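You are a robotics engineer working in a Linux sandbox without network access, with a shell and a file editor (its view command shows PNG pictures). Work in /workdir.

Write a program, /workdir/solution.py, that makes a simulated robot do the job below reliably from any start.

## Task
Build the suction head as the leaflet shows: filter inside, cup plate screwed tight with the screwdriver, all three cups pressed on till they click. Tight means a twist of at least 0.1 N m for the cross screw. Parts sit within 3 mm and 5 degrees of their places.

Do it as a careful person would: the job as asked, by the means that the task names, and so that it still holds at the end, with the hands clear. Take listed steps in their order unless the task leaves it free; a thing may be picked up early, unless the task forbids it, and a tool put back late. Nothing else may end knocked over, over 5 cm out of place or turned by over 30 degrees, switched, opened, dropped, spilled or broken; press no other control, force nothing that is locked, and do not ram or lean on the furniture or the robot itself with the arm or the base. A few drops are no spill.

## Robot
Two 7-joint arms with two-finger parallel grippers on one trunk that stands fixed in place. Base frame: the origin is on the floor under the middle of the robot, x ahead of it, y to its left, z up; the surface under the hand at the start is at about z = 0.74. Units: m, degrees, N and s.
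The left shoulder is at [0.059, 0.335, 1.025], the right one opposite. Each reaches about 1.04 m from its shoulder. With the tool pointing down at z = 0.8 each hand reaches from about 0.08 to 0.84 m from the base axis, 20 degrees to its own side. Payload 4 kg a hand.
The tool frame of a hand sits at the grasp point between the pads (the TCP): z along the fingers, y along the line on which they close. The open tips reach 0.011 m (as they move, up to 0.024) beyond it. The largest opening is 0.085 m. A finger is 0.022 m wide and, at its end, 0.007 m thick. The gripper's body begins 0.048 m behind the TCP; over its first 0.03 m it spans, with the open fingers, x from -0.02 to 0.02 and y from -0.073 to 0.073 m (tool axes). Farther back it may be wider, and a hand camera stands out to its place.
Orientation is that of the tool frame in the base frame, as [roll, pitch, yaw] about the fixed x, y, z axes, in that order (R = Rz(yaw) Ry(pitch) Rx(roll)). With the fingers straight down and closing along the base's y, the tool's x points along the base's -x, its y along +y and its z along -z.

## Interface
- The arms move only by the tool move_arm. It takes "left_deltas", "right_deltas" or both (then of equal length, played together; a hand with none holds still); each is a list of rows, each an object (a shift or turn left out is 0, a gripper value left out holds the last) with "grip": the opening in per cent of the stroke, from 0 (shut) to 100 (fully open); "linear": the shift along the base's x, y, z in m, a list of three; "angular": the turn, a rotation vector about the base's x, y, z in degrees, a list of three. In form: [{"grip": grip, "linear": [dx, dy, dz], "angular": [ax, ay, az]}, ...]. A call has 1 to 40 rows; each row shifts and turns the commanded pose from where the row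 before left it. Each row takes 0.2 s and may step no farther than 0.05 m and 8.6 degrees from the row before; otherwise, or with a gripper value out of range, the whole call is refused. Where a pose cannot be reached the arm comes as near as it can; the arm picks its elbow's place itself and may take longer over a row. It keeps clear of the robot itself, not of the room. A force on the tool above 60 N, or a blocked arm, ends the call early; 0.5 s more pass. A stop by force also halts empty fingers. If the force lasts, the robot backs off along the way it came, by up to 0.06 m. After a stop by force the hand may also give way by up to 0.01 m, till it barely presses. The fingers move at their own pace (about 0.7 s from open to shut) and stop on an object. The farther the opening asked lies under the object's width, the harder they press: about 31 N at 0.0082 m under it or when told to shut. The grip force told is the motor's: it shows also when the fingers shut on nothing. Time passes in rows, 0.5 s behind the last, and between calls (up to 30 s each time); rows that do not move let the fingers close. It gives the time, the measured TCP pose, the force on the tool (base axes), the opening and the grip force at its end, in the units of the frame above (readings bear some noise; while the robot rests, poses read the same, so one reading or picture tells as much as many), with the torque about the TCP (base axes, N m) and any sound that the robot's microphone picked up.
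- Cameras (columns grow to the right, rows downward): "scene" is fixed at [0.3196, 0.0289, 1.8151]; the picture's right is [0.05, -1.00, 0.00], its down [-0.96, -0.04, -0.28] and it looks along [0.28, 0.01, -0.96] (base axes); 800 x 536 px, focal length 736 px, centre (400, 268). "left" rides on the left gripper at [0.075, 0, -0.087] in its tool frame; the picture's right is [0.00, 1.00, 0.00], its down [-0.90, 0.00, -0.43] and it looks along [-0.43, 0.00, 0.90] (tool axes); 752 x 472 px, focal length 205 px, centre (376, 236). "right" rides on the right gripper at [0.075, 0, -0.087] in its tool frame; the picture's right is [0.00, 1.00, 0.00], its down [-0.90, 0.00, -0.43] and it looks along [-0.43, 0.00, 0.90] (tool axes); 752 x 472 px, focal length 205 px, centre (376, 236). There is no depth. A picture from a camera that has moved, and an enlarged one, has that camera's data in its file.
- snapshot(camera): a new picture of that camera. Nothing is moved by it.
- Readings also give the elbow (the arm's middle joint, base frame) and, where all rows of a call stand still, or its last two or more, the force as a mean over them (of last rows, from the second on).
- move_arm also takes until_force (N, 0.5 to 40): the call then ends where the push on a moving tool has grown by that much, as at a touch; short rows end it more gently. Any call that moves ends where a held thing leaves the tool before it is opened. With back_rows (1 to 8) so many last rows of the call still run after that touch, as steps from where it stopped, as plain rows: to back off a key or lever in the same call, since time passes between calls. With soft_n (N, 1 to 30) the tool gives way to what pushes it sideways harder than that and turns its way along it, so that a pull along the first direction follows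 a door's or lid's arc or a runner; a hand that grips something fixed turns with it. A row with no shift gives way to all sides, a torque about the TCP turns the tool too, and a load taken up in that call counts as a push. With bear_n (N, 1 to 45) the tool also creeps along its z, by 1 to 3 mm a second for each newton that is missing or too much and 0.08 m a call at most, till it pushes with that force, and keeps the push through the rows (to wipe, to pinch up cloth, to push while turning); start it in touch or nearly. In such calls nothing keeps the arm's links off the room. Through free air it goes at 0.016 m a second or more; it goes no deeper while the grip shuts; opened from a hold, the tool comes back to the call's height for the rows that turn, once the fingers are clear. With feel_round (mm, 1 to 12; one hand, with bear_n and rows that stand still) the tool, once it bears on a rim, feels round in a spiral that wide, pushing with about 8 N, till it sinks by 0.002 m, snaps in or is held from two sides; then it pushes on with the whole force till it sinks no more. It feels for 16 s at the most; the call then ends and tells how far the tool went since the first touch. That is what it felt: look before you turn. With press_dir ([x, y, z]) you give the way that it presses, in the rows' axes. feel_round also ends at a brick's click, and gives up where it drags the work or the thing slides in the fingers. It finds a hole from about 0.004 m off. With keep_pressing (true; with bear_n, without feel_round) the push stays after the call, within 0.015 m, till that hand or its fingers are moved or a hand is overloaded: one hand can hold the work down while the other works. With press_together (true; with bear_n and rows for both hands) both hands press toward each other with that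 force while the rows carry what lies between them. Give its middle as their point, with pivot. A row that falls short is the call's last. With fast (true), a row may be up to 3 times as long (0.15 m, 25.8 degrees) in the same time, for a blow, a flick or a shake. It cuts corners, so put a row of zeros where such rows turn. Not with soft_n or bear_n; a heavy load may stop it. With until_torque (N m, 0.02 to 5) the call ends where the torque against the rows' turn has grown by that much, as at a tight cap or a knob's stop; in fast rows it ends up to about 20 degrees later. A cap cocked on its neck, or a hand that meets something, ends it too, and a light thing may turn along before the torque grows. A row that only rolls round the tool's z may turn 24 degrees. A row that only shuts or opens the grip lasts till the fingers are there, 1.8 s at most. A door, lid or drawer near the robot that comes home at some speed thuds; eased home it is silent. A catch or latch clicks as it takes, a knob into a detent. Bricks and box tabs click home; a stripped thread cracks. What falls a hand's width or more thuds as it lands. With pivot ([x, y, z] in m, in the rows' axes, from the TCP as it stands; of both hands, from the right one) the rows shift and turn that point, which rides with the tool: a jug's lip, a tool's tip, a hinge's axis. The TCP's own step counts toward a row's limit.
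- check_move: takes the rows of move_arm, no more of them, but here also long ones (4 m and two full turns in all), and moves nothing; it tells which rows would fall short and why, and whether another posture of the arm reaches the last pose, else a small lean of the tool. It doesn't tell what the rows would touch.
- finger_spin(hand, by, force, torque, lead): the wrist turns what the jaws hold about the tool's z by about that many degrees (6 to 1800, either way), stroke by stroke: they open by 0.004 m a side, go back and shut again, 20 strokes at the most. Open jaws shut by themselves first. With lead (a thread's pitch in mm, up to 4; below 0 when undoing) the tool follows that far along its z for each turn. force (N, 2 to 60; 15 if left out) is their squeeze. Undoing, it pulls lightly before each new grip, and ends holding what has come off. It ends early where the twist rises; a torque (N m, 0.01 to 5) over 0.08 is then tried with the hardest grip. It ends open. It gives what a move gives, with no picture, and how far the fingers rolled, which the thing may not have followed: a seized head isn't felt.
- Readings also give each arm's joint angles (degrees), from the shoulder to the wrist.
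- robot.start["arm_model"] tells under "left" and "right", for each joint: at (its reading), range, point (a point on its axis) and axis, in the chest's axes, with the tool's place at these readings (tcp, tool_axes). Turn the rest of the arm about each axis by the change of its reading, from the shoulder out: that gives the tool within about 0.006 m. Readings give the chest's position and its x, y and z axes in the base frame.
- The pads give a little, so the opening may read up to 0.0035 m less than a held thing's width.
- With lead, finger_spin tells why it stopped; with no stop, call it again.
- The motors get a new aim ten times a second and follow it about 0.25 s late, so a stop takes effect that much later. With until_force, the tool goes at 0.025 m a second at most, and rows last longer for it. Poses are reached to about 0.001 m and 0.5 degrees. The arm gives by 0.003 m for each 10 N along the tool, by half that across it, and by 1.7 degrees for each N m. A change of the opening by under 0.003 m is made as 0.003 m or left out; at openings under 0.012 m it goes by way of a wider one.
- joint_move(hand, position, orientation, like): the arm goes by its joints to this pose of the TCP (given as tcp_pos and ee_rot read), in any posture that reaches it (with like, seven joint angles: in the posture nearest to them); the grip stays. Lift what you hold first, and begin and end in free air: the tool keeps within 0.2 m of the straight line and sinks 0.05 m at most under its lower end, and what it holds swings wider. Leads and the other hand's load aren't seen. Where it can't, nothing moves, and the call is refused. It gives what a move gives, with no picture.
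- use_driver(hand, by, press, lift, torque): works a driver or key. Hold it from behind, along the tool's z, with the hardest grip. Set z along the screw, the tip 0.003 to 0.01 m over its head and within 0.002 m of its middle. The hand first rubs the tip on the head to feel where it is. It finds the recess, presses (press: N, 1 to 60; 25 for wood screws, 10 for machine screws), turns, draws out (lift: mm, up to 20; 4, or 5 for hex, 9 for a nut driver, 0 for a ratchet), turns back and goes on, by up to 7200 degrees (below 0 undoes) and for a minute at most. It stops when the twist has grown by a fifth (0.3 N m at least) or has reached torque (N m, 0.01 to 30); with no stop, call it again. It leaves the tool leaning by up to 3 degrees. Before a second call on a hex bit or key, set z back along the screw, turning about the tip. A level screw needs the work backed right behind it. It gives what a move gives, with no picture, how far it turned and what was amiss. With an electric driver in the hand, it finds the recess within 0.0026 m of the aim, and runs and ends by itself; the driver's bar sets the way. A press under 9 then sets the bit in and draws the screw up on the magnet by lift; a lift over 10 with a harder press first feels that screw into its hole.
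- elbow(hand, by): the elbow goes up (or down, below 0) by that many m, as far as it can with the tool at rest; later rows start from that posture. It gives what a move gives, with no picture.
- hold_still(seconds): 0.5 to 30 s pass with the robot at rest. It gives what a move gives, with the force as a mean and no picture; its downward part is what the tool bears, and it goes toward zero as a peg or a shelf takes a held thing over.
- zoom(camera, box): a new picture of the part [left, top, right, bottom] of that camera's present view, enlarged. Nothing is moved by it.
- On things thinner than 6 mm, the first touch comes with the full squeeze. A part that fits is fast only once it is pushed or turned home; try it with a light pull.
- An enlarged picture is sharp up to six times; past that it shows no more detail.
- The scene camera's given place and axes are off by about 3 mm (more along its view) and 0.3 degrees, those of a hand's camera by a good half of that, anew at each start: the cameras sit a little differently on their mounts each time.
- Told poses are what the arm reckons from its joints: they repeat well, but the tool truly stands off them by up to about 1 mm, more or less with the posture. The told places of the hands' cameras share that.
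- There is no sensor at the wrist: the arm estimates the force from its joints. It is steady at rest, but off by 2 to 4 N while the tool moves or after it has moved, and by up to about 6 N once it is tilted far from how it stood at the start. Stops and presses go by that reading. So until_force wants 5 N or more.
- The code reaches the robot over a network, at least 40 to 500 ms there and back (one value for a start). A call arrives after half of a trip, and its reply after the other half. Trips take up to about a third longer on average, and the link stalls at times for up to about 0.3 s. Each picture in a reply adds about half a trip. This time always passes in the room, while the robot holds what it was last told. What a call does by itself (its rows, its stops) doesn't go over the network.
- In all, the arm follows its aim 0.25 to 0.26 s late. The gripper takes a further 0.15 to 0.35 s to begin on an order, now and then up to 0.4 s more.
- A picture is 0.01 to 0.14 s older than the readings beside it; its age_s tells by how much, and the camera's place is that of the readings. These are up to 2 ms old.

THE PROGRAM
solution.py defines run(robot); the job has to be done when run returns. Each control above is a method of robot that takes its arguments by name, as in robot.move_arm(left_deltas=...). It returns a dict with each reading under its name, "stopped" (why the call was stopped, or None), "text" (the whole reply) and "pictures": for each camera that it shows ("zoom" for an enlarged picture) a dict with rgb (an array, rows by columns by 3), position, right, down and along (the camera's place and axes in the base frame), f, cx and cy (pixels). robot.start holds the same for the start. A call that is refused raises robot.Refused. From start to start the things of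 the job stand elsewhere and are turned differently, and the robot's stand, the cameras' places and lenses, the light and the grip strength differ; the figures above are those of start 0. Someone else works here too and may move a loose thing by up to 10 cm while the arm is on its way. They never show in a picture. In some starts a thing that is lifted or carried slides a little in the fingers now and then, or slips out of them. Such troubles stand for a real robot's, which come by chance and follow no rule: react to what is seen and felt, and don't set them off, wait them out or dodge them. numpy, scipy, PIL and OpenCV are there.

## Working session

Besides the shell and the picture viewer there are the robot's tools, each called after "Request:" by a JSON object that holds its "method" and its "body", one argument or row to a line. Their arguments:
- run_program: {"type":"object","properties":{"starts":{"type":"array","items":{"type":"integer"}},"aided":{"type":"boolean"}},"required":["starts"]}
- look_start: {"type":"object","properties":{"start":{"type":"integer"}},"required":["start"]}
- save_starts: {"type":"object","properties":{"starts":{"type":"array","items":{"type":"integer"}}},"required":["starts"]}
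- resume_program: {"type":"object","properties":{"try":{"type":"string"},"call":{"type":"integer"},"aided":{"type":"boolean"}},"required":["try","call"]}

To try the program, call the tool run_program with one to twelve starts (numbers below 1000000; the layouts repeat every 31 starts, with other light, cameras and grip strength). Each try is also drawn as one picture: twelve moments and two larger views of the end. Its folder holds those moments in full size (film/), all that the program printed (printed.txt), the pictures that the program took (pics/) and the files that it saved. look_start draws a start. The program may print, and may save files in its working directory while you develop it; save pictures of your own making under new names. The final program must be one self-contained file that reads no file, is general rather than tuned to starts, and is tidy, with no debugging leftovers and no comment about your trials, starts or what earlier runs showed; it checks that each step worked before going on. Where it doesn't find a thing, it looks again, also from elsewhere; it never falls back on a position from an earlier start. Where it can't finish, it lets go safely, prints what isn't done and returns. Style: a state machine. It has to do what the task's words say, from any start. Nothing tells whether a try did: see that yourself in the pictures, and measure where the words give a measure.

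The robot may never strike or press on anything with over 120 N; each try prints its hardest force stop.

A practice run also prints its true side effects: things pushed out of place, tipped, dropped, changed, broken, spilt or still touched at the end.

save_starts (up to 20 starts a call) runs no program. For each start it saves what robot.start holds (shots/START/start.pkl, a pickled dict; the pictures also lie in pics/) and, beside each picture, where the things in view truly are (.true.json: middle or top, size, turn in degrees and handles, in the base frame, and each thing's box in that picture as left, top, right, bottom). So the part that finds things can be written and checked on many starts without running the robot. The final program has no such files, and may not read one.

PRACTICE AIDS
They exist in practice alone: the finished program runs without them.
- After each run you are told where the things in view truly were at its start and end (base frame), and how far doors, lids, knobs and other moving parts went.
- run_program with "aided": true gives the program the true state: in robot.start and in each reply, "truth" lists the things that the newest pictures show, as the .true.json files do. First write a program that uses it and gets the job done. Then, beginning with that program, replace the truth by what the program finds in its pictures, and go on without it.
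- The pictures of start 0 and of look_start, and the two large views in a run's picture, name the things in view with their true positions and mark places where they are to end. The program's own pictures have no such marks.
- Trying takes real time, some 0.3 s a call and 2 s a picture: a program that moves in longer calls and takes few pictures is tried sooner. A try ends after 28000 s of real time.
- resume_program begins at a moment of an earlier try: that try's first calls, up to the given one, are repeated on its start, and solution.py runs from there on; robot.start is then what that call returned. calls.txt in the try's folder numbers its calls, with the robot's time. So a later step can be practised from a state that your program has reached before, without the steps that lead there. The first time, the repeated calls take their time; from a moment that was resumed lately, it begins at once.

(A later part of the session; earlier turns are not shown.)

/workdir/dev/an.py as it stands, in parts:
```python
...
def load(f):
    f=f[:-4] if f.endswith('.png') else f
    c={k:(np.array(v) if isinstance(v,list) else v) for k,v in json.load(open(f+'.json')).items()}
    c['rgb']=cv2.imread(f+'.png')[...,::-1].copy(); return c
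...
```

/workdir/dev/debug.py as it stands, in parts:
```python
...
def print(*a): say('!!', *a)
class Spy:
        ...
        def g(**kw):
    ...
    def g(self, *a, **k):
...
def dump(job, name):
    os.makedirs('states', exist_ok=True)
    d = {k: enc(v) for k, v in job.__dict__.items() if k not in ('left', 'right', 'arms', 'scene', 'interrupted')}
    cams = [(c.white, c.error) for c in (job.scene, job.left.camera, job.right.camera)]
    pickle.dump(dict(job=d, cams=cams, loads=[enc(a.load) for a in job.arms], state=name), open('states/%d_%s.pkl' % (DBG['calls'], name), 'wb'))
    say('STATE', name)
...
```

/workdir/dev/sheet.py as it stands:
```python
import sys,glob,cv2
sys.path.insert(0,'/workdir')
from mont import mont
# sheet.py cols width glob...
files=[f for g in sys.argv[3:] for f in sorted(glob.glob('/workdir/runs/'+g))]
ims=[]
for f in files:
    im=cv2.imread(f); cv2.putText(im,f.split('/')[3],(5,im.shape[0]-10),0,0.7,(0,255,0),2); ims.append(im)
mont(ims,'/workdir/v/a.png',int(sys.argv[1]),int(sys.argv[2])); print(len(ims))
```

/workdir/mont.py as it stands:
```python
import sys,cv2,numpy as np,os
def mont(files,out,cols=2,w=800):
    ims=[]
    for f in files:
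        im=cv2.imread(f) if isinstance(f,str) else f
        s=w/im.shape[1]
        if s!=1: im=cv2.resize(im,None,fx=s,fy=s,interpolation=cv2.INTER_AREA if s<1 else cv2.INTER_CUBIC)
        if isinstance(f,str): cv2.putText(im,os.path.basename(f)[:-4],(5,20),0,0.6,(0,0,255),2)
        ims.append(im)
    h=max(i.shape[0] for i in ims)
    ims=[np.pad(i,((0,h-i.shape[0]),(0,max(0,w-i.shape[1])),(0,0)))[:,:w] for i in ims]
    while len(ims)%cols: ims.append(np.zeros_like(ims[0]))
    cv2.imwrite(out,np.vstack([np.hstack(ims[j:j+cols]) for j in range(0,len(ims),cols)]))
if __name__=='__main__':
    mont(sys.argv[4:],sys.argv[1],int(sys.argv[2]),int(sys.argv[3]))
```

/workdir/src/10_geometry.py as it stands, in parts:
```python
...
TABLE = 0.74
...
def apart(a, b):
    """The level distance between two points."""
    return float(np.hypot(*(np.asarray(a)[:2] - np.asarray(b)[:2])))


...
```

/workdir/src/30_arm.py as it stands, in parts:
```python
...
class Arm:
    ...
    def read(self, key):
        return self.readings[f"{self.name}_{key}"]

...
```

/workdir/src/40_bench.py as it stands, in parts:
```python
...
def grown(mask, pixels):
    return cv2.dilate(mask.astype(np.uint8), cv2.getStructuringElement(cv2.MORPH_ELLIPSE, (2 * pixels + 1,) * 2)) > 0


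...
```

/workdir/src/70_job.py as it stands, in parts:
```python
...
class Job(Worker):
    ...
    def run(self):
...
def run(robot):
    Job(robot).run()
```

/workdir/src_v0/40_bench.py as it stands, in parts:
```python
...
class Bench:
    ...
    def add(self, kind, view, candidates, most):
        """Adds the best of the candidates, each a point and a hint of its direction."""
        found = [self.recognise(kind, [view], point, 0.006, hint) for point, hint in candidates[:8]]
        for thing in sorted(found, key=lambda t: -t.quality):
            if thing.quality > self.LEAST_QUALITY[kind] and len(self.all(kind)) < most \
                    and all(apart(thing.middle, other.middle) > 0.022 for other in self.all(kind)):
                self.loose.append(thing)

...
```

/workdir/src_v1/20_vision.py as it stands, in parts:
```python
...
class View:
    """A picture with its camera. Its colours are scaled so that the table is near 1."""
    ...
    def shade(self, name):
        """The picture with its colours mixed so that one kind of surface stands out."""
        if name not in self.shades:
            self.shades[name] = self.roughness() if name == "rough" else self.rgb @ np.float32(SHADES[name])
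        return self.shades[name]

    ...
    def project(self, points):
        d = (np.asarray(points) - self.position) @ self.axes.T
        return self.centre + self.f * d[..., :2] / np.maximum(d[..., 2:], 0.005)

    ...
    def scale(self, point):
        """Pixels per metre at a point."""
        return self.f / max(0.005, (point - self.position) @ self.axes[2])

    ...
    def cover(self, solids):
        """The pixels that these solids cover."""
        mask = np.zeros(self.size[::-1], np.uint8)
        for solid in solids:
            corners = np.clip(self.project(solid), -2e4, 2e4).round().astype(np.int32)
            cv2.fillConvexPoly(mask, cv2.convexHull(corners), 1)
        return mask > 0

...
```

```bash
cd /workdir; cut -c1-200 runs/029_start7/log.txt | awk -F'[][ ]' '{n=$2+0} (n>=420 && n<=470) || (n>=680 && n<=760)' | grep -v "see(scene) cup\|STATE" | head -60; awk '$1>=440 && $1<=448' runs/029_start7/moves.txt | cut -c1-260
```

```text
[421 832s]   bit [ -0.7   0.4 155.8] q [0.76] lean 0 [18.0, 51.0, -14.7, 34.7, 11.5, 95.1, -129.8]
[425 843s]    touch [-0.3  0.3 -7.9]
[428 864s]    twist 270 3.0 False [ 0.   1.3 -8.4] [-1.0, 2.6, 9.5] j7 129.1
[436 886s]   bit [  0.4   0.6 155.8] q [0.76] lean 0 [17.8, 51.6, -15.4, 33.6, 12.0, 96.0, -129.7]
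[440 898s]    touch [-0.2  0.2 -8.3]
[443 920s]    twist 270 3.0 False [-0.8  1.6 -8.9] [-0.3, 2.8, 8.2] j7 127.7
[446 932s]   bit [  0.4   0.6 155.8] q None lean 0 [19.7, 50.5, -9.4, 36.9, 8.5, 92.9, -125.9]
[446 932s] !! tighten: the left hand was stopped: it fell short
[453 944s]   bit [  0.4   0.5 155.7] q [0.76] lean 0 [19.4, 50.9, -8.9, 34.2, 6.6, 95.3, -127.9]
[456 954s]    touch [-0.4  0.2 -8.3]
[458 963s]    stop: stopped in row 4 (left hand): the torque grew by the amount asked; the commanded pose is now the measured one
[458 963s]    twist 270 3.0 True [-1.3  0.5 -8.9] [0.5, 0.8, 2.0] j7 -34.8
[459 965s]    stop: stopped in row 3 (left hand): the torque grew by the amount asked; the commanded pose is now the measured one
[459 965s]    twist 24 2.0 True [-1.4  0.5 -8.9] [-0.2, 1.0, -0.6] j7 -32.3
[466 981s]   bit [  0.2   0.4 155.8] q [0.75] lean 0 [19.2, 50.7, -10.0, 34.6, 7.5, 95.0, -122.5]
[470 987s]   fit in find_head q0.72 moved [ 1.  -0.7  0. ] [0. 0. 0.] to [0.6506 0.0544 0.815 ]
[681 1527s]   fit in straighten q0.67 moved [ 0.1 -0.1  0.9] [-0.7  0.9 -0. ] to [0.5904 0.0885 0.8289]
[684 1533s]   fit in confirm q0.79 moved [ 0.2 -0.1  0. ] [0. 0. 0.] to [0.5921 0.0903 0.828 ]
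[691 1544s]   see(hand) cup q0.56 at [ 0.6005 -0.2696  0.7568] tilt 78 | off [-1.5 -0.6 -0.2] tilt 78 yaw 106.0
[691 1544s]  grasp cup right [ 0.5879 -0.2682  0.7677] yaw 174 lean 0@-180 open 0.055 cost -2.9
[704 1567s]   closed 0.0269 off [0.3 0.3 0.8] q [8.3, 48.1, 2.9, 88.3, -2.9, 43.4, -10.6]
[709 1578s]   load cup q0.52 at [0.6756 0.0398 0.8762] tilt 1 | off [-1.4 -0.2  1.2] tilt 0 yaw 49.0 moved [ 1.8  1.3 -0.4] [-0.6  1.1  0.7] open 0.0392
[709 1578s]   fit in bring q0.37 moved [-0.4  2.4  0. ] [0. 0. 0.] to [0.6781 0.0421 0.828 ]
[709 1578s]  set_in [0.6772 0.0346 0.8621] yaw 74 lean 79@-107 q [-14.0, 69.9, -39.7, 85.9, -81.5, 38.3, -29.3]
[715 1589s]    poke True [-0.   0.3 11.7] [3.7, -3.1, -5.0]
[721 1598s]     ['heard: snap']
[722 1600s]    press 2 5.8 [4.8, -1.4, -4.2] [0.6791 0.0433 0.8298]
[728 1608s]   fit in straighten q0.45 moved [-0.2 -0.6  1.9] [-5.9  4.   0. ] to [0.6779 0.0414 0.8299]
[741 1629s]   fit in straighten q0.49 moved [-0.6 -1.2  1.1] [-3.3  1.3 -0. ] to [0.6776 0.0409 0.8291]
[754 1650s]   fit in straighten q0.45 moved [-0.2 -1.   0.8] [-3.8  0.3 -0. ] to [0.6779 0.0411 0.8288]
[754 1650s] !! A cup may not stand quite straight.
[758 1662s]   fit in confirm q0.80 moved [ 0.2 -0.2  0. ] [0. 0. 0.] to [0.5921 0.0903 0.828 ]
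[758 1662s]   fit in confirm q0.79 moved [ 0.4 -0.1  0. ] [0. 0. 0.] to [0.679  0.0395 0.828 ]
440 move_arm left 19 {'until_force': 5} [] [0.6505, 0.1237, 0.9805] [-179.8, -0.1, 103.4] F [0.1, 1.8, 4.8] w 0.0287 31.9 [13.9, 49.0, -15.1, 44.4, 11.3, 87.8, -127.9] 
441 move_arm left 30 {'bear_n': 10, 'press_dir': [8.356570229239099e-15, 8.050173810458951e-15, -0.9999999999999998], 'until_torque': 0.4} [] [0.6501, 0.1235, 0.9801] [-179.4, 0.3, 13.5] F [-2.0, 3.4, 11.3] w 0.0287 31.7 [9.8, 51.2, -29.4, 43.5, 22.7, 89.9, -4
442 move_arm left 30 {'bear_n': 10, 'press_dir': [8.356570229239099e-15, 8.050173810458951e-15, -0.9999999999999998], 'until_torque': 0.4} [] [0.6501, 0.124, 0.9799] [-179.9, 0.7, -76.3] F [0.5, 3.3, 8.6] w 0.0287 31.5 [6.1, 53.4, -42.9, 43.9, 33.7, 91.7, 42.1
443 move_arm left 30 {'bear_n': 10, 'press_dir': [8.356570229239099e-15, 8.050173810458951e-15, -0.9999999999999998], 'until_torque': 0.4} [] [0.6501, 0.1244, 0.9799] [179.7, 0.2, -165.9] F [-0.3, 2.8, 8.2] w 0.0287 31.3 [2.9, 56.1, -55.4, 44.5, 43.6, 93.9, 12
444 move_arm left 8 {} [] [0.6506, 0.1206, 1.0187] [-179.1, 1.2, -166.6] F [-0.9, -0.5, 7.4] w 0.0287 31.9 [4.3, 54.3, -55.5, 39.7, 42.9, 97.4, 130.1] 
446 move_arm left 40 {} [] [0.6508, 0.0918, 1.0007] [179.2, -1.0, 100.6] F [1.2, 0.6, 3.6] w 0.0287 32.5 [19.7, 50.5, -9.4, 36.9, 8.5, 92.9, -125.9] 
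447 move_arm left 5 {} [] [0.6503, 0.0921, 1.0296] [179.2, -1.0, 100.5] F [2.3, 1.1, 0.4] w 0.0287 32.4 [20.2, 51.0, -9.0, 30.5, 8.3, 98.7, -125.1] 
```

```bash
cd /workdir; awk '($1>=839 && $1<=855) || ($1>=863 && $1<=871) || ($1>=879 && $1<=897)' runs/029_start1/moves.txt | cut -c1-230; awk '($1>=225 && $1<=238)' runs/029_start6/moves.txt | cut -c1-230
```

```text
840 move_arm left 3 {} [] [0.7693, 0.0484, 0.8235] [-180.0, -10.0, -29.6] F [0.2, -2.1, 0.3] w 0.0547 0.0 [16.8, 72.5, -23.4, 24.5, 21.7, 74.9, 3.4] 
842 move_arm left 3 {} [] [0.7694, 0.0482, 0.8249] [180.0, -10.0, -30.2] F [-0.6, -2.4, 1.0] w 0.0547 0.0 [16.8, 72.4, -23.5, 24.4, 21.7, 75.1, 4.0] 
844 move_arm left 3 {} [] [0.7694, 0.0483, 0.8234] [180.0, -10.0, -30.2] F [-0.1, -2.3, 1.0] w 0.0547 0.0 [16.8, 72.5, -23.5, 24.5, 21.7, 74.9, 3.9] 
845 move_arm left 14 {'until_force': 10} [] [0.7686, 0.0484, 0.7788] [180.0, -9.9, -30.1] F [-0.2, -1.9, 1.0] w 0.0547 0.0 [16.3, 74.4, -22.9, 28.4, 21.8, 69.3, 3.1] 
847 move_arm left 3 {} [] [0.7693, 0.0484, 0.7784] [180.0, -10.0, -30.1] F [-0.1, -1.6, 0.7] w 0.0547 0.0 [16.3, 74.6, -22.9, 28.1, 21.8, 69.4, 3.2] 
849 move_arm left 3 {} [] [0.7694, 0.0484, 0.7798] [180.0, -10.0, -30.1] F [-0.4, -1.8, 0.4] w 0.0547 0.1 [16.3, 74.5, -22.9, 28.1, 21.8, 69.5, 3.2] 
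851 move_arm left 3 {} [] [0.7695, 0.0472, 0.7783] [-180.0, -10.0, -29.7] F [-0.1, -1.5, 0.5] w 0.0547 0.0 [16.5, 74.8, -22.7, 27.7, 21.8, 69.6, 2.7] 
852 move_arm left 1 {} [{'grip': 0.0}] [0.7696, 0.0472, 0.7786] [-180.0, -10.0, -29.7] F [-0.1, -1.6, 0.6] w 0.0 28.6 [16.5, 74.7, -22.7, 27.7, 21.8, 69.6, 2.7] 
853 move_arm left 1 {} [{'grip': 64.70588235294117}] [0.7695, 0.0471, 0.7786] [-180.0, -10.0, -29.7] F [0.0, -1.5, 0.6] w 0.0551 0.1 [16.5, 74.7, -22.7, 27.7, 21.8, 69.6, 2.7] 
854 move_arm left 6 {} [] [0.7693, 0.0474, 0.829] [-180.0, -10.0, -29.7] F [0.3, -2.8, 0.0] w 0.0551 0.1 [17.1, 72.2, -22.7, 23.9, 21.0, 75.6, 3.6] 
864 move_arm left 3 {} [] [0.7528, 0.1298, 0.8235] [179.7, -9.9, 15.1] F [1.1, -1.8, 2.7] w 0.0551 0.1 [18.3, 62.7, 0.3, 43.8, 5.4, 65.2, -35.3] 
866 move_arm left 3 {} [] [0.752, 0.1302, 0.824] [-179.7, -10.3, 15.0] F [1.7, -1.3, 1.4] w 0.0551 0.1 [18.8, 62.5, 0.7, 44.2, 5.8, 65.0, -35.6] 
868 move_arm left 3 {} [] [0.7521, 0.1303, 0.8237] [-179.8, -9.8, 15.0] F [2.4, -1.2, 1.0] w 0.0551 0.0 [18.5, 62.9, 0.5, 43.3, 5.6, 65.9, -35.3] 
869 move_arm left 14 {'until_force': 10} [] [0.7532, 0.13, 0.7898] [179.8, -9.4, 15.0] F [2.6, -2.4, 3.8] w 0.0551 0.0 [18.2, 65.3, 0.3, 44.3, 5.2, 62.6, -35.2] stopped in row 14 (left hand): the force on the tool changed by as mu
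870 move_arm left 6 {} [] [0.7524, 0.1302, 0.8395] [179.9, -9.8, 15.0] F [0.7, -2.9, 0.3] w 0.0551 0.0 [18.5, 61.9, 0.6, 42.5, 5.2, 67.4, -34.9] 
880 move_arm left 3 {} [] [0.7525, 0.1303, 0.8235] [179.9, -9.9, 14.8] F [0.7, -2.5, 1.9] w 0.0551 0.1 [19.5, 62.6, 3.9, 43.9, 2.1, 65.1, -33.5] 
882 move_arm left 3 {} [] [0.7524, 0.1301, 0.8239] [179.9, -9.9, 15.3] F [1.2, -2.2, 1.9] w 0.0551 0.1 [19.6, 62.7, 4.0, 43.8, 2.0, 65.3, -34.1] 
884 move_arm left 3 {} [] [0.7524, 0.1301, 0.8239] [179.9, -9.9, 15.3] F [1.3, -2.3, 1.9] w 0.0551 0.0 [19.6, 62.7, 4.0, 43.8, 2.0, 65.3, -34.0] 
885 move_arm left 14 {'until_force': 10} [] [0.7542, 0.13, 0.7886] [179.5, -9.5, 14.9] F [0.0, -1.2, 11.1] w 0.0551 0.0 [19.2, 65.2, 3.6, 44.7, 1.7, 61.9, -33.4] 
887 move_arm left 3 {} [] [0.7556, 0.1309, 0.7872] [179.7, -9.5, 14.8] F [1.8, 1.2, 19.1] w 0.0551 0.2 [19.1, 65.6, 3.6, 44.1, 1.7, 62.2, -33.2] 
889 move_arm left 3 {} [] [0.7549, 0.1315, 0.7854] [179.4, -9.3, 15.1] F [4.8, 3.2, 25.1] w 0.0551 0.0 [18.9, 65.7, 3.5, 44.3, 1.5, 62.0, -33.3] 
891 move_arm left 3 {} [] [0.7554, 0.132, 0.7847] [179.3, -9.7, 15.3] F [7.6, 6.7, 29.8] w 0.0551 0.1 [19.0, 65.4, 3.6, 45.1, 1.6, 61.0, -33.7] 
892 move_arm left 1 {} [{'grip': 0.0}] [0.7557, 0.1322, 0.7854] [179.6, -10.2, 15.3] F [3.7, 5.2, 28.8] w 0.0262 38.3 [19.3, 65.2, 4.0, 45.6, 1.9, 60.6, -34.0] 
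893 move_arm left 5 {} [] [0.7516, 0.1319, 0.7904] [-179.4, -10.3, 15.5] F [5.0, 2.6, 14.8] w 0.0262 38.5 [20.1, 64.6, 4.7, 45.9, 2.2, 61.4, -34.9] 
894 move_arm left 4 {} [] [0.7516, 0.1297, 0.793] [-179.6, -11.7, 14.9] F [1.6, -0.5, 4.7] w 0.0262 38.4 [20.8, 63.4, 5.0, 48.4, 2.8, 58.8, -35.1] 
895 move_arm left 5 {} [] [0.7507, 0.128, 0.8217] [-179.3, -12.2, 14.9] F [0.4, -1.2, -1.2] w 0.0262 38.7 [21.3, 61.3, 5.4, 47.7, 3.0, 61.3, -35.3] 
897 move_arm left 40 {} [] [0.339, 0.0398, 0.883] [179.3, -9.5, -164.6] F [0.1, 0.1, -0.8] w 0.0262 38.5 [10.4, 36.3, -45.6, 102.4, 20.0, 56.9, 101.8] 
225 move_arm right 3 {} [] [0.4319, 0.3085, 0.8109] [179.9, 30.0, 174.5] F [-1.3, -1.4, -2.4] w 0.0181 0.0 [64.1, 70.7, -26.2, 39.8, 57.1, 73.9, 84.2] 
226 move_arm right 14 {'until_force': 10} [] [0.4325, 0.3082, 0.7676] [179.9, 30.0, 174.0] F [-1.9, -2.3, 0.5] w 0.0177 0.0 [64.4, 73.9, -24.9, 40.2, 57.6, 70.9, 81.6] 
227 move_arm right 7 {'until_force': 5} [] [0.4323, 0.3082, 0.7677] [-180.0, 29.9, 174.0] F [-2.5, -1.8, -0.9] w 0.0177 0.0 [64.4, 74.0, -24.9, 40.0, 57.4, 71.0, 81.8] stopped in row 7 (right hand): the force on the tool changed b
228 move_arm right 3 {} [] [0.4323, 0.3083, 0.7687] [-180.0, 29.9, 174.0] F [-1.9, -1.7, -1.5] w 0.0181 0.0 [64.4, 73.9, -24.9, 40.0, 57.4, 71.1, 81.9] 
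230 move_arm right 3 {} [] [0.4335, 0.3079, 0.7684] [-180.0, 29.9, 174.5] F [-2.0, -2.0, -2.0] w 0.0181 0.1 [64.2, 73.7, -24.9, 40.6, 57.5, 70.5, 82.1] 
232 move_arm right 3 {} [] [0.4326, 0.3083, 0.7695] [-179.6, 30.3, 174.7] F [0.8, -1.7, -3.4] w 0.0181 0.0 [64.6, 73.9, -24.8, 40.0, 57.6, 71.1, 82.3] 
234 move_arm right 3 {} [] [0.4328, 0.308, 0.768] [-180.0, 29.9, 174.5] F [0.0, -1.1, -2.6] w 0.0181 0.2 [64.2, 73.7, -24.9, 40.7, 57.5, 70.5, 82.0] 
235 move_arm right 1 {} [{'grip': 0.0}] [0.4327, 0.3081, 0.7681] [-180.0, 29.9, 174.5] F [0.0, -1.1, -2.6] w 0.0 24.0 [64.2, 73.7, -24.9, 40.7, 57.5, 70.5, 82.0] 
236 move_arm right 1 {} [{'grip': 21.17647058823529}] [0.4327, 0.308, 0.7681] [-180.0, 29.9, 174.5] F [0.0, -1.1, -2.6] w 0.0181 0.1 [64.2, 73.7, -24.9, 40.7, 57.5, 70.5, 82.0] 
237 move_arm right 6 {} [] [0.4331, 0.308, 0.8184] [-180.0, 29.9, 174.5] F [-0.5, -0.1, -3.1] w 0.0181 0.1 [64.2, 70.0, -25.5, 39.4, 56.0, 74.3, 85.1] 
```

```bash
cd /workdir; ls runs/029_start1/dbg/*.jpg | xargs -n1 basename | tr '\n' ' ' | cut -c1-3000; grep -n "^85[0-4]\|^23[4-7]" runs/029_start1/calls.txt | cut -c1-300
```

```text
001_find_fixtures.jpg 002_find_fixtures.jpg 003_find_fixtures.jpg 004_confirm.jpg 005_scene_cup.jpg 006_scene_cup.jpg 007_scene_cup.jpg 008_scene_filter.jpg 009_scene_plate.jpg 010_scene_screwdriver.jpg 011_scene_screw.jpg 012_scene_screw.jpg 013_hand_filter.jpg 014_load_filter.jpg 015_bring.jpg 016_confirm.jpg 017_hand_cup.jpg 018_scene_cup.jpg 019_hand_plate.jpg 020_load_plate.jpg 021_confirm.jpg 022_confirm.jpg 023_confirm.jpg 024_hand_screw.jpg 025_scene_screw.jpg 026_hand_screw.jpg 027_load_screw.jpg 028_bring.jpg 029_confirm.jpg 030_confirm.jpg 031_hand_screw.jpg 032_scene_screw.jpg 033_hand_screw.jpg 034_load_screw.jpg 035_confirm.jpg 036_confirm.jpg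 037_scene_screw.jpg 038_hand_screw.jpg 039_load_screw.jpg 040_confirm.jpg 041_confirm.jpg 042_scene_screw.jpg 043_hand_screw.jpg 044_load_screw.jpg 045_bring.jpg 046_confirm.jpg 047_confirm.jpg 048_hand_screwdriver.jpg 049_hand_over.jpg 050_bit.jpg 051_find_head.jpg 052_bit.jpg 053_bit.jpg 054_bit.jpg 055_bit.jpg 056_bit.jpg 057_bit.jpg 058_bit.jpg 059_bit.jpg 060_bit.jpg 061_bit.jpg 062_find_head.jpg 063_bit.jpg 064_bit.jpg 065_bit.jpg 066_bit.jpg 067_bit.jpg 068_bit.jpg 069_bit.jpg 070_bit.jpg 071_bit.jpg 072_hand_over.jpg 073_scene_screwdriver.jpg 074_hand_cup.jpg 075_load_cup.jpg 076_bring.jpg 077_straighten.jpg 078_confirm.jpg 079_hand_cup.jpg 080_load_cup.jpg 081_bring.jpg 082_straighten.jpg 083_confirm.jpg 084_confirm.jpg 085_hand_cup.jpg 086_confirm.jpg 087_confirm.jpg 088_scene_cup.jpg 089_hand_cup.jpg 090_confirm.jpg 091_confirm.jpg 092_scene_cup.jpg 093_hand_cup.jpg 094_confirm.jpg 095_confirm.jpg 096_scene_cup.jpg 097_hand_cup.jpg 098_load_cup.jpg 099_bring.jpg 100_straighten.jpg 101_confirm.jpg 102_confirm.jpg 103_confirm.jpg 
234:234 338.0 s move_arm
235:235 340.4 s move_arm
236:236 341.6 s move_arm
237:237 342.9 s hold_still
850:850 1565.5 s hold_still
851:851 1566.7 s move_arm
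852:852 1568.3 s move_arm
853:853 1569.7 s move_arm
854:854 1571.6 s move_arm
```

```bash
cd /workdir; ls runs/029_start1/pics | tail -30 | tr '\n' ' '; d=029_start1/dbg; python3 dev/sheet.py 3 620 "$d/08[589]*.jpg" "$d/09[03]*.jpg" "$d/03[349]*.jpg" "$d/044*.jpg"
```

```text
890_scene.json 890_scene.png 895_zoom.json 895_zoom.png 913_zoom.json 913_zoom.png 914_scene.json 914_scene.png 915_zoom.json 915_zoom.png 919_zoom.json 919_zoom.png 929_zoom.json 929_zoom.png 930_scene.json 930_scene.png 931_zoom.json 931_zoom.png 935_zoom.json 935_zoom.png 961_zoom.json 961_zoom.png 962_scene.json 962_scene.png 963_zoom.json 963_zoom.png 968_zoom.json 968_zoom.png 983_zoom.json 983_zoom.png 9
```

View /workdir/v/a.png

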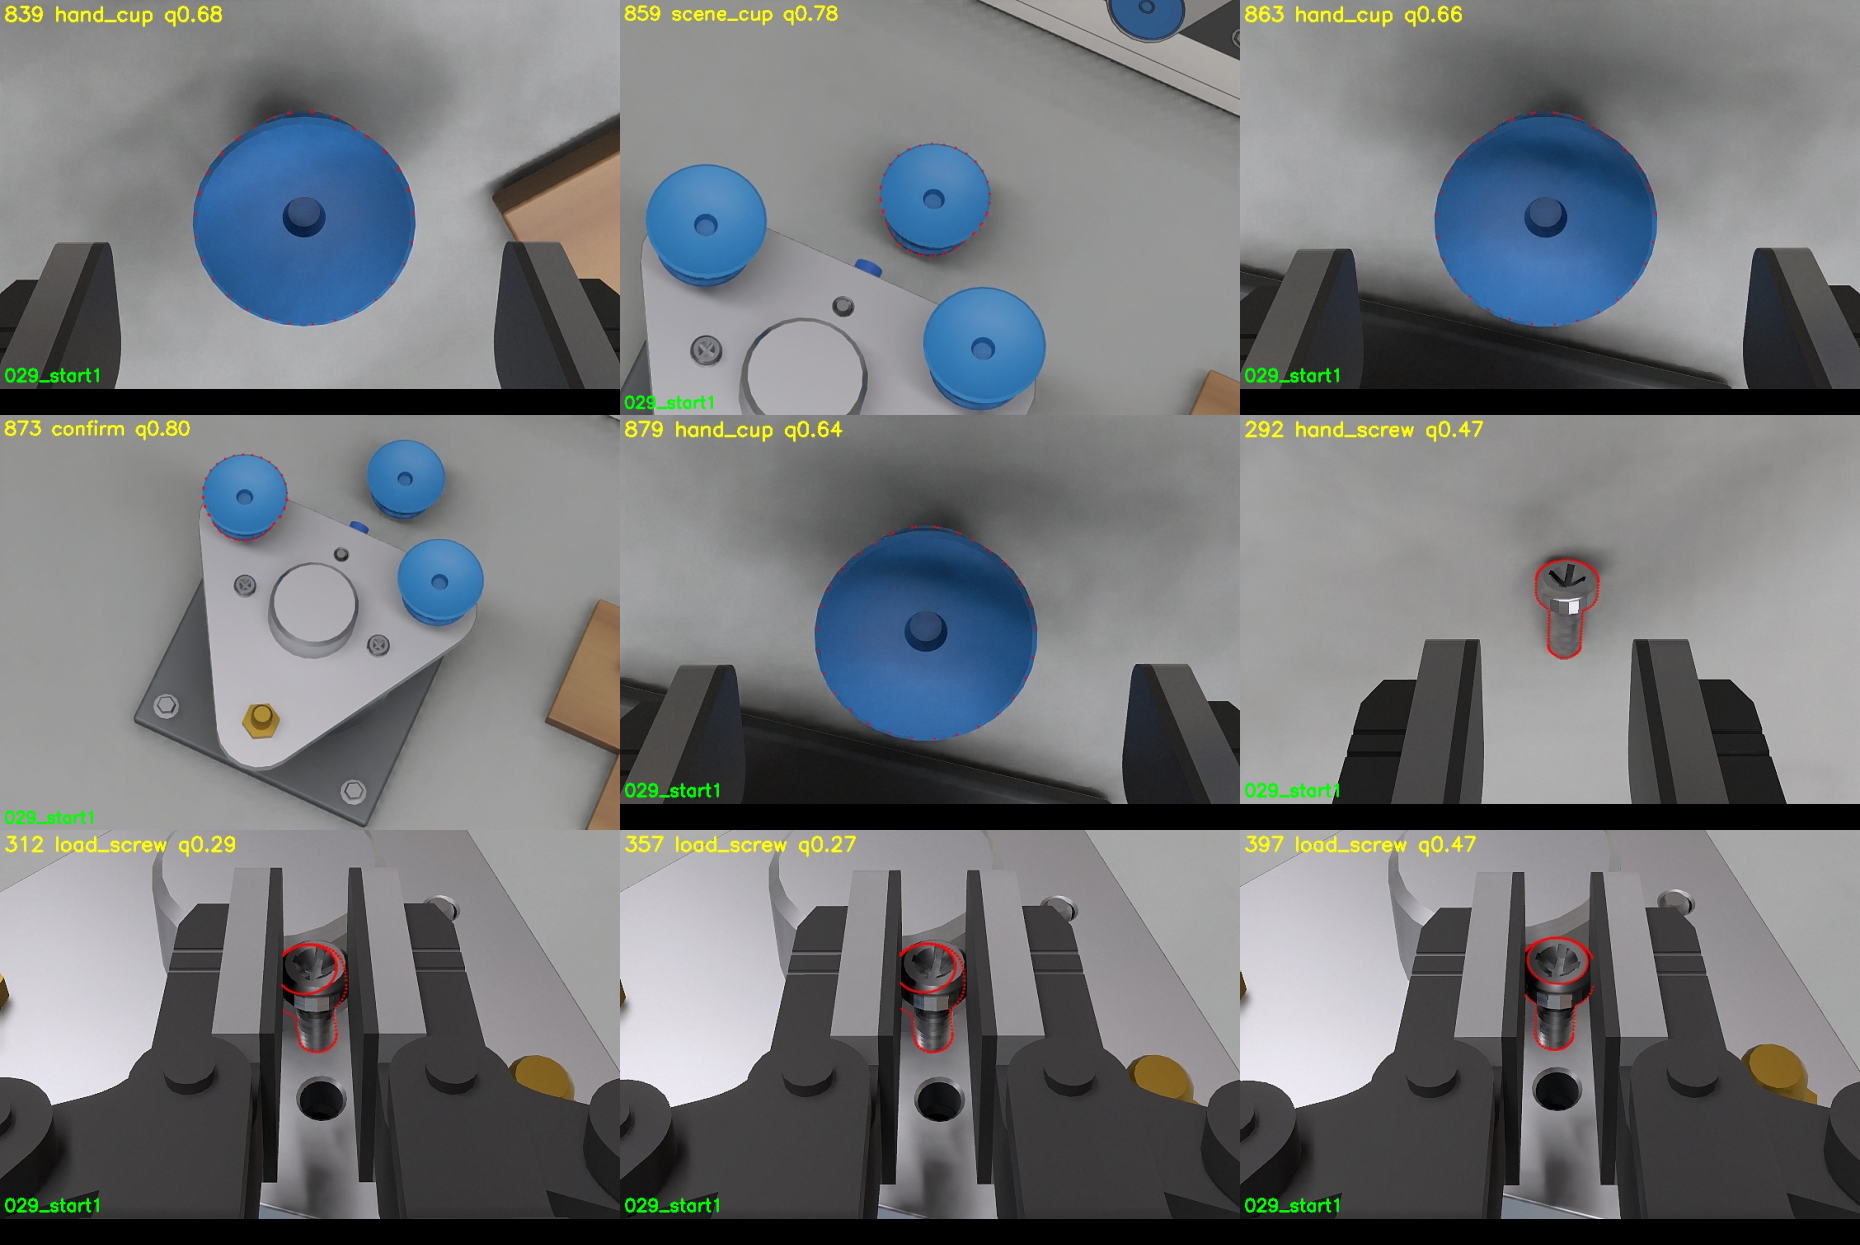

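```bash
cd /workdir; cat dev/lib.py dev/c1.py | head -60; for s in 0 1 2 4 5 6 7 8; do ls runs/029_start$s/pics/*_scene.png | sed -n 4p; done; cat $(ls runs/029_start6/pics/*_scene.json | sed -n 4p) | cut -c1-600; grep -c . runs/029_start6/moves.txt; sed -n 24,30p runs/029_start6/moves.txt | cut -c1-200
```

```text
import glob,pickle,sys,time,json,os
sys.path.insert(0,'/workdir')
from mont import mont
for _f in sorted(glob.glob('/workdir/src/*.py')): exec(compile(open(_f).read(),_f,'exec'))
np.set_printoptions(precision=4,suppress=True,linewidth=200)
def logs():
    for f in sorted(glob.glob('/workdir/runs/0[12]*/log.pkl'),key=lambda f:int(f.split('start')[1].split('/')[0])):
        yield int(f.split('start')[1].split('/')[0]),pickle.load(open(f,'rb'))
def whites(log):
    w={}
    for l in log:
        if l['tag']=='fingers': w[l['cam']]=np.median(l['pic']['rgb'][:250,250:500].reshape(-1,3),0)
        if l['tag']=='tile' and 'scene' not in w: w['scene']=np.median(l['pic']['rgb'].reshape(-1,3),0)
    return w
def draw(view,items,ctr=None,half=None,k=1):
    im=np.clip(view.rgb*150,0,255).astype(np.uint8)[...,::-1].copy()
    off=np.zeros(2)
    if ctr is not None:
        c=view.project(ctr); h=int(half*view.scale(ctr)); off=np.round(c)-h
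        im=cv2.warpAffine(im,np.array([[1,0,-off[0]],[0,1,-off[1]]],float),(2*h,2*h)); k=k/(2*h)
    if k!=1: im=cv2.resize(im,None,fx=k,fy=k,interpolation=cv2.INTER_CUBIC)
    for solids in items:
        p,n=view.outline(solids,count=90)
        for u in (view.project(p)-off+0.5)*k-0.5: cv2.circle(im,(int(u[0]*8),int(u[1]*8)),5,(0,0,255),-1,cv2.LINE_AA,3)
    return im
exec(open('/workdir/dev/lib.py').read())
def view_of(d):
    v=View.__new__(View); v.__dict__.update(d['view']); v.rgb=v.rgb.astype(np.float32); return v
ims=[]
for f in sorted(glob.glob('/workdir/runs/02[2-9]*/dbg/*load_screw.pkl')):
    d=pickle.load(open(f,'rb')); v=view_of(d); P,hold,op=d['extra']
    pivot=pose(apply(hold,SCREW.grip_at*Z)); M=inverse(pivot)@hold
    tr=min([u for u in d['truth'] if 'screw'==u['name'][-5:]],key=lambda u:np.linalg.norm(np.array(u['centre'])-apply(P@hold,0.009*Z)))
    s=f.split('/')[3]+' '
    for name,L in (('a',[("grey",SHANK+HEAD)]),('b',[("grey",SHANK+HEAD),("grey",[ring(0.0044,0.0183)])]),('c',[("grey",SHANK+HEAD),("grey",[ring(0.0042,0.0183)]),("grey",[ring(0.0028,0.0183)])])):
        looks=[(n,moved(M,so)) for n,so in L]
        T,q=fit([v],looks,P@pivot,(0.0015,0.0007,0.0002),(1,3,2.5),P[:3,:3],rounds=5)
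        s+=' | %s q%.2f %s'%(name,q,((apply(T@M,0.009*Z)-tr['centre'])*1000).round(1))
        if name=='b': ims.append(draw(v,[moved(T,so) for _,so in looks],origin(T),0.016,380))
    print(s, 'prior',((apply(P@hold,0.009*Z)-tr['centre'])*1000).round(1))
mont(ims,'/workdir/v/a.png',5,380)
runs/029_start0/pics/050_scene.png
runs/029_start1/pics/051_scene.png
runs/029_start2/pics/050_scene.png
runs/029_start4/pics/051_scene.png
runs/029_start5/pics/050_scene.png
runs/029_start6/pics/051_scene.png
runs/029_start7/pics/051_scene.png
runs/029_start8/pics/051_scene.png
{"position": [0.2384, 0.6683, 1.5682], "right": [-0.8039, -0.5947, 0.0], "down": [-0.4747, 0.6417, -0.6024], "along": [0.3582, -0.4843, -0.7982], "f": 612.8, "cx": 400.0, "cy": 268.0, "age_s": 0.016}
378
76 move_arm left 3 {} [] [0.5844, 0.2701, 0.7901] [-180.0, -0.3, -104.8] F [-0.4, -0.7, 0.5] w 0.0485 0.1 [0.3, 46.5, -10.1, 87.8, 9.8, 46.6, 90.8] 
77 move_arm left 1 {} [{'grip': 0.0}] [0.5844, 0.2697, 0.7901] [-180.0, -0.3, -104.8] F [-0.3, -1.0, 0.6] w 0.0315 29.9 [0.3, 46.5, -10.1, 87.8, 9.8, 46.6, 90.8] 
78 move_arm left 5 {} [] [0.5848, 0.2695, 0.8106] [-180.0, -0.3, -104.8] F [1.2, -1.5, -0.9] w 0.0315 30.0 [0.9, 44.6, -9.2, 87.0, 8.2, 49.1, 92.0] 
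80 move_arm left 12 {} [] [0.6003, 0.14, 0.886] [180.0, -0.2, -104.9] F [0.3, -0.7, -0.2] w 0.0315 30.0 [13.6, 44.0, -10.6, 71.8, 7.9, 64.9, 80.2] 
83 move_arm left 4 {} [] [0.5993, 0.1398, 0.8694] [179.9, -0.3, -103.8] F [0.4, -1.4, 0.9] w 0.0315 30.1 [13.7, 45.0, -10.3, 73.2, 7.9, 62.6, 79.1] 
85 move_arm left 3 {} [] [0.6006, 0.1397, 0.8687] [-179.7, -0.6, -103.9] F [-0.1, -2.0, -0.4] w 0.0315 29.5 [13.4, 45.0, -10.5, 73.4, 7.7, 62.0, 79.3] 
87 move_arm left 3 {} [] [0.6011, 0.1397, 0.8694] [179.9, -0.3, -103.3] F [0.5, -1.2, 0.0] w 0.0315 29.3 [13.8, 45.2, -10.2, 72.8, 7.8, 62.7, 78.7] 
```

```bash
cd /workdir; cat > dev/d1.py <<'E'
exec(open('/workdir/dev/lib.py').read())
ims=[]
for s in (0,1,2,4,5,6,7,8):
    f=sorted(glob.glob('/workdir/runs/029_start%d/pics/*_scene.png'%s))[3]
    p=json.load(open(f[:-4]+'.json')); p['rgb']=cv2.imread(f)[...,::-1]
    v=View(p,150); im=cv2.imread(f)
    for x in (0,0.1,0.2,0.9,1.0,1.1):
        uv=v.project([[x,y,TABLE] for y in np.linspace(-0.7,0.7,15)]).astype(np.int32)
        for u in uv: cv2.circle(im,tuple(u),2,(0,0,255) if x in (0.1,1.0) else (255,0,0),-1)
    print(s,p['position'],p['f']); ims.append(im)
mont(ims,'/workdir/v/a.png',3,640)
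E
python3 dev/d1.py
```

```text
0 [0.3196, 0.0289, 1.8151] 736.3
1 [0.3321, 0.0662, 1.8438] 682.5
2 [0.3435, 0.1196, 1.7092] 655.0
4 [0.3336, -0.0028, 1.7908] 513.3
5 [0.3666, 0.2017, 1.8273] 736.3
6 [0.2384, 0.6683, 1.5682] 612.8
7 [0.3919, -0.0655, 1.8008] 736.3
8 [0.1814, -0.0531, 1.8032] 658.7
```

View /workdir/v/a.png

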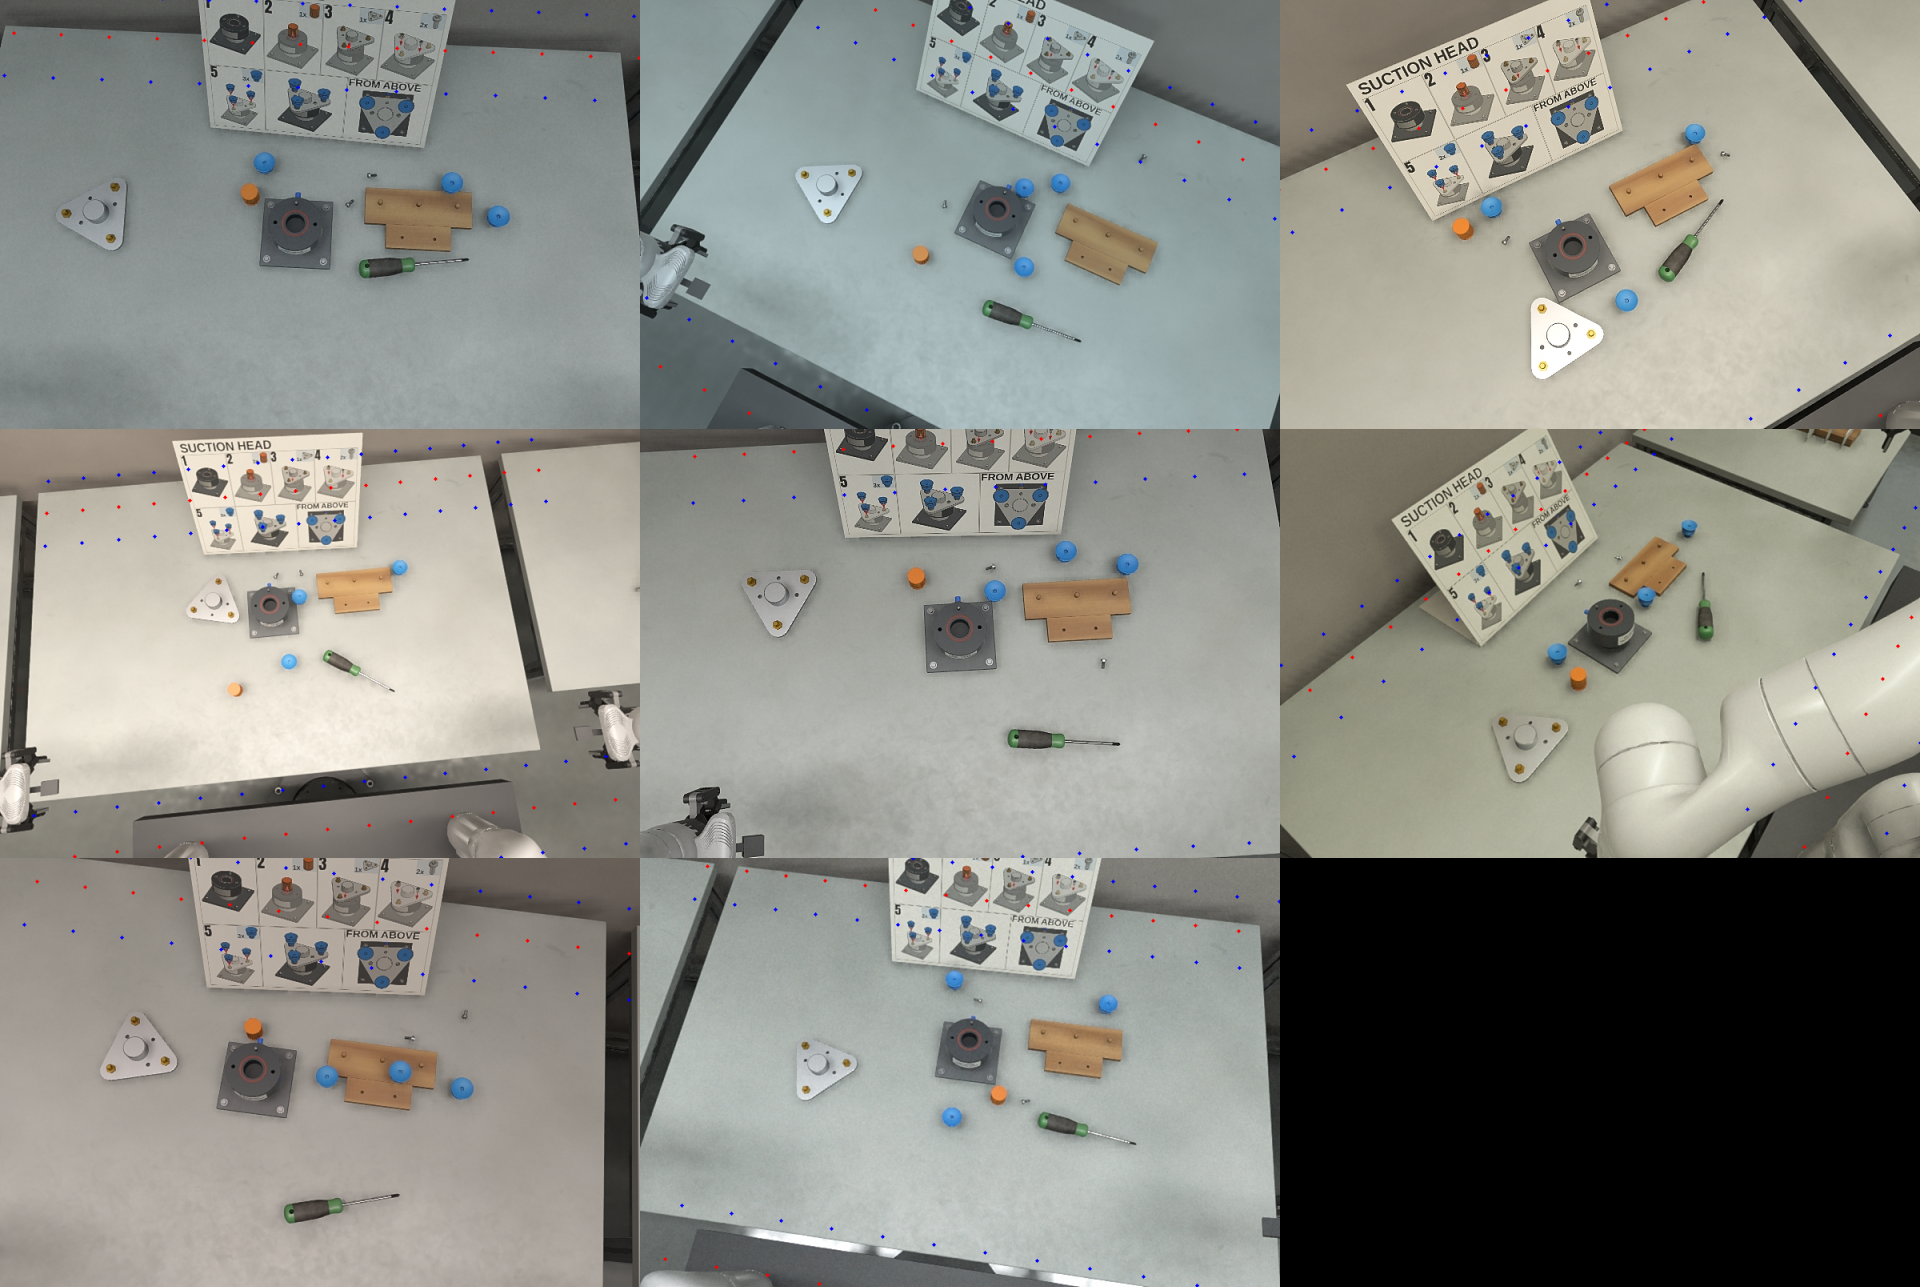

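```bash
cd /workdir; cp -r src src_029; cat > dev/d2.py <<'E'
exec(open('/workdir/dev/lib.py').read())
def view_of(d):
    v=View.__new__(View); v.__dict__.update(d['view']); v.rgb=v.rgb.astype(np.float32); return v
rows=[]
for f in sorted(glob.glob('/workdir/runs/02[2-9]*/dbg/*[ed]_screw.pkl')):
    if 'load' in f: continue
    d=pickle.load(open(f,'rb')); v=view_of(d); solids=d['items'][0]
    m=np.vstack(solids).mean(0); q=float(d['tag'].split('q')[-1])
    tr=[u for u in d['truth'] if u['name']=='cross screw' and apart(u['centre'],m)<0.012]
    mask=v.cover(solids); sc=v.scale(m); r=v.shade('rough')
    hid=v.cover(v.hidden) if v.hidden else np.zeros_like(mask)
    ringm=grown(mask,int(0.004*sc))&~grown(mask,int(0.0015*sc))&~hid
    inner=mask&~hid
    if not inner.any() or not ringm.any(): continue
    rows.append((f.split('/')[3][:11],f.split('/')[-1][:8],'T%d'%tr[0]['tilt'] if tr else 'F',q,r[inner].mean(),r[ringm].mean(),inner.sum()/mask.sum(),sc/1000))
pickle.dump(rows,open('/tmp/rows.pkl','wb'))
import collections
for key in sorted({(r[1][4:],r[2]) for r in rows}):
    a=np.array([r[3:] for r in rows if (r[1][4:],r[2])==key])
    print(key,len(a))
    for i,n in enumerate(('q','fill','ring','share','scale')): print('   ',n,np.percentile(a[:,i],[0,10,50,90,100]).round(2))
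    print('    diff',np.percentile(a[:,1]-a[:,2],[0,10,50,90,100]).round(2))
E
python3 dev/d2.py
```

```text
('hand', 'F') 143
    q [0.03 0.23 0.26 0.44 0.72]
    fill [0.02 0.18 0.23 0.61 0.79]
    ring [0.01 0.03 0.06 0.23 0.35]
    share [0.01 1.   1.   1.   1.  ]
    scale [3.69 3.78 5.27 6.91 8.57]
    diff [0.   0.13 0.18 0.4  0.73]
('hand', 'T180') 2
    q [0.4  0.41 0.44 0.46 0.47]
    fill [0.53 0.53 0.54 0.55 0.55]
    ring [0.05 0.05 0.05 0.05 0.05]
    share [1. 1. 1. 1. 1.]
    scale [6.77 6.78 6.84 6.9  6.92]
    diff [0.48 0.48 0.49 0.5  0.5 ]
('hand', 'T78') 127
    q [0.4  0.44 0.5  0.58 0.65]
    fill [0.54 0.66 0.71 0.76 0.79]
    ring [0.01 0.04 0.07 0.13 0.14]
    share [0.99 1.   1.   1.   1.  ]
    scale [6.57 6.77 6.9  8.16 8.26]
    diff [0.43 0.58 0.64 0.69 0.76]
('scen', 'F') 109
    q [0.12 0.2  0.29 0.44 0.48]
    fill [0.05 0.13 0.39 0.67 0.72]
    ring [0.02 0.05 0.16 0.23 0.26]
    share [1. 1. 1. 1. 1.]
    scale [3.34 3.36 3.65 4.27 4.47]
    diff [0.03 0.08 0.2  0.46 0.53]
('scen', 'T180') 2
    q [0.36 0.36 0.36 0.37 0.37]
    fill [0.63 0.63 0.63 0.64 0.64]
    ring [0.07 0.07 0.07 0.07 0.08]
    share [1. 1. 1. 1. 1.]
    scale [3.58 3.59 3.62 3.65 3.66]
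    diff [0.56 0.56 0.56 0.57 0.57]
('scen', 'T78') 68
    q [0.4  0.43 0.49 0.54 0.56]
    fill [0.77 0.79 0.82 0.84 0.86]
    ring [0.08 0.09 0.15 0.22 0.28]
    share [1. 1. 1. 1. 1.]
    scale [2.78 3.43 3.94 4.31 4.39]
    diff [0.52 0.58 0.67 0.71 0.74]
```

```bash
cd /workdir; python3 - <<'E'
import pickle,glob,subprocess
rows=pickle.load(open('/tmp/rows.pkl','rb'))
f=[r for r in rows if r[2]=='F' and r[4]-r[5]>0.38]
t=[r for r in rows if r[2]!='F' and r[4]-r[5]<0.55]
seen=set();g=[]
for r in sorted(f,key=lambda r:r[5]-r[4])+t:
    k=(r[0],r[1][4:],round(r[3],2),r[2])
    if k in seen: continue
    seen.add(k); g.append(r)
for r in g[:30]: print(r[0],r[1],r[2],r[3],round(r[4]-r[5],2),end=' | ')
subprocess.run(['python3','dev/sheet.py','6','320']+['%s/dbg/%s*.jpg'%(r[0],r[1]) for r in g[:30]])
E
```

```text
30
029_start6 060_hand F 0.49 0.73 | 029_start6 042_hand F 0.66 0.66 | 029_start6 037_hand F 0.53 0.59 | 022_start3 023_hand F 0.54 0.55 | 025_start3 039_hand F 0.55 0.55 | 025_start3 023_hand F 0.56 0.55 | 029_start6 083_scen F 0.44 0.53 | 029_start6 093_scen F 0.43 0.51 | 029_start6 055_scen F 0.46 0.49 | 029_start6 132_scen F 0.37 0.48 | 029_start6 050_scen F 0.45 0.47 | 029_start6 077_scen F 0.36 0.47 | 029_start6 046_scen F 0.48 0.46 | 029_start6 073_scen F 0.31 0.44 | 029_start2 064_hand F 0.39 0.43 | 029_start2 141_hand F 0.4 0.42 | 029_start6 087_scen F 0.35 0.42 | 029_start6 094_scen F 0.32 0.41 | 029_start8 087_hand F 0.44 0.41 | 029_start2 151_hand F 0.37 0.4 | 029_start8 060_hand F 0.45 0.4 | 029_start8 066_hand F 0.39 0.4 | 029_start8 100_hand F 0.43 0.4 | 029_start8 129_hand F 0.42 0.4 | 029_start2 077_hand F 0.36 0.39 | 029_start8 042_hand F 0.41 0.39 | 029_start2 166_hand F 0.38 0.38 | 029_start6 051_hand F 0.62 0.38 | 022_start0 028_hand T78 0.43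 0.53 | 022_start2 010_scen T78 0.4 0.55 | 
```

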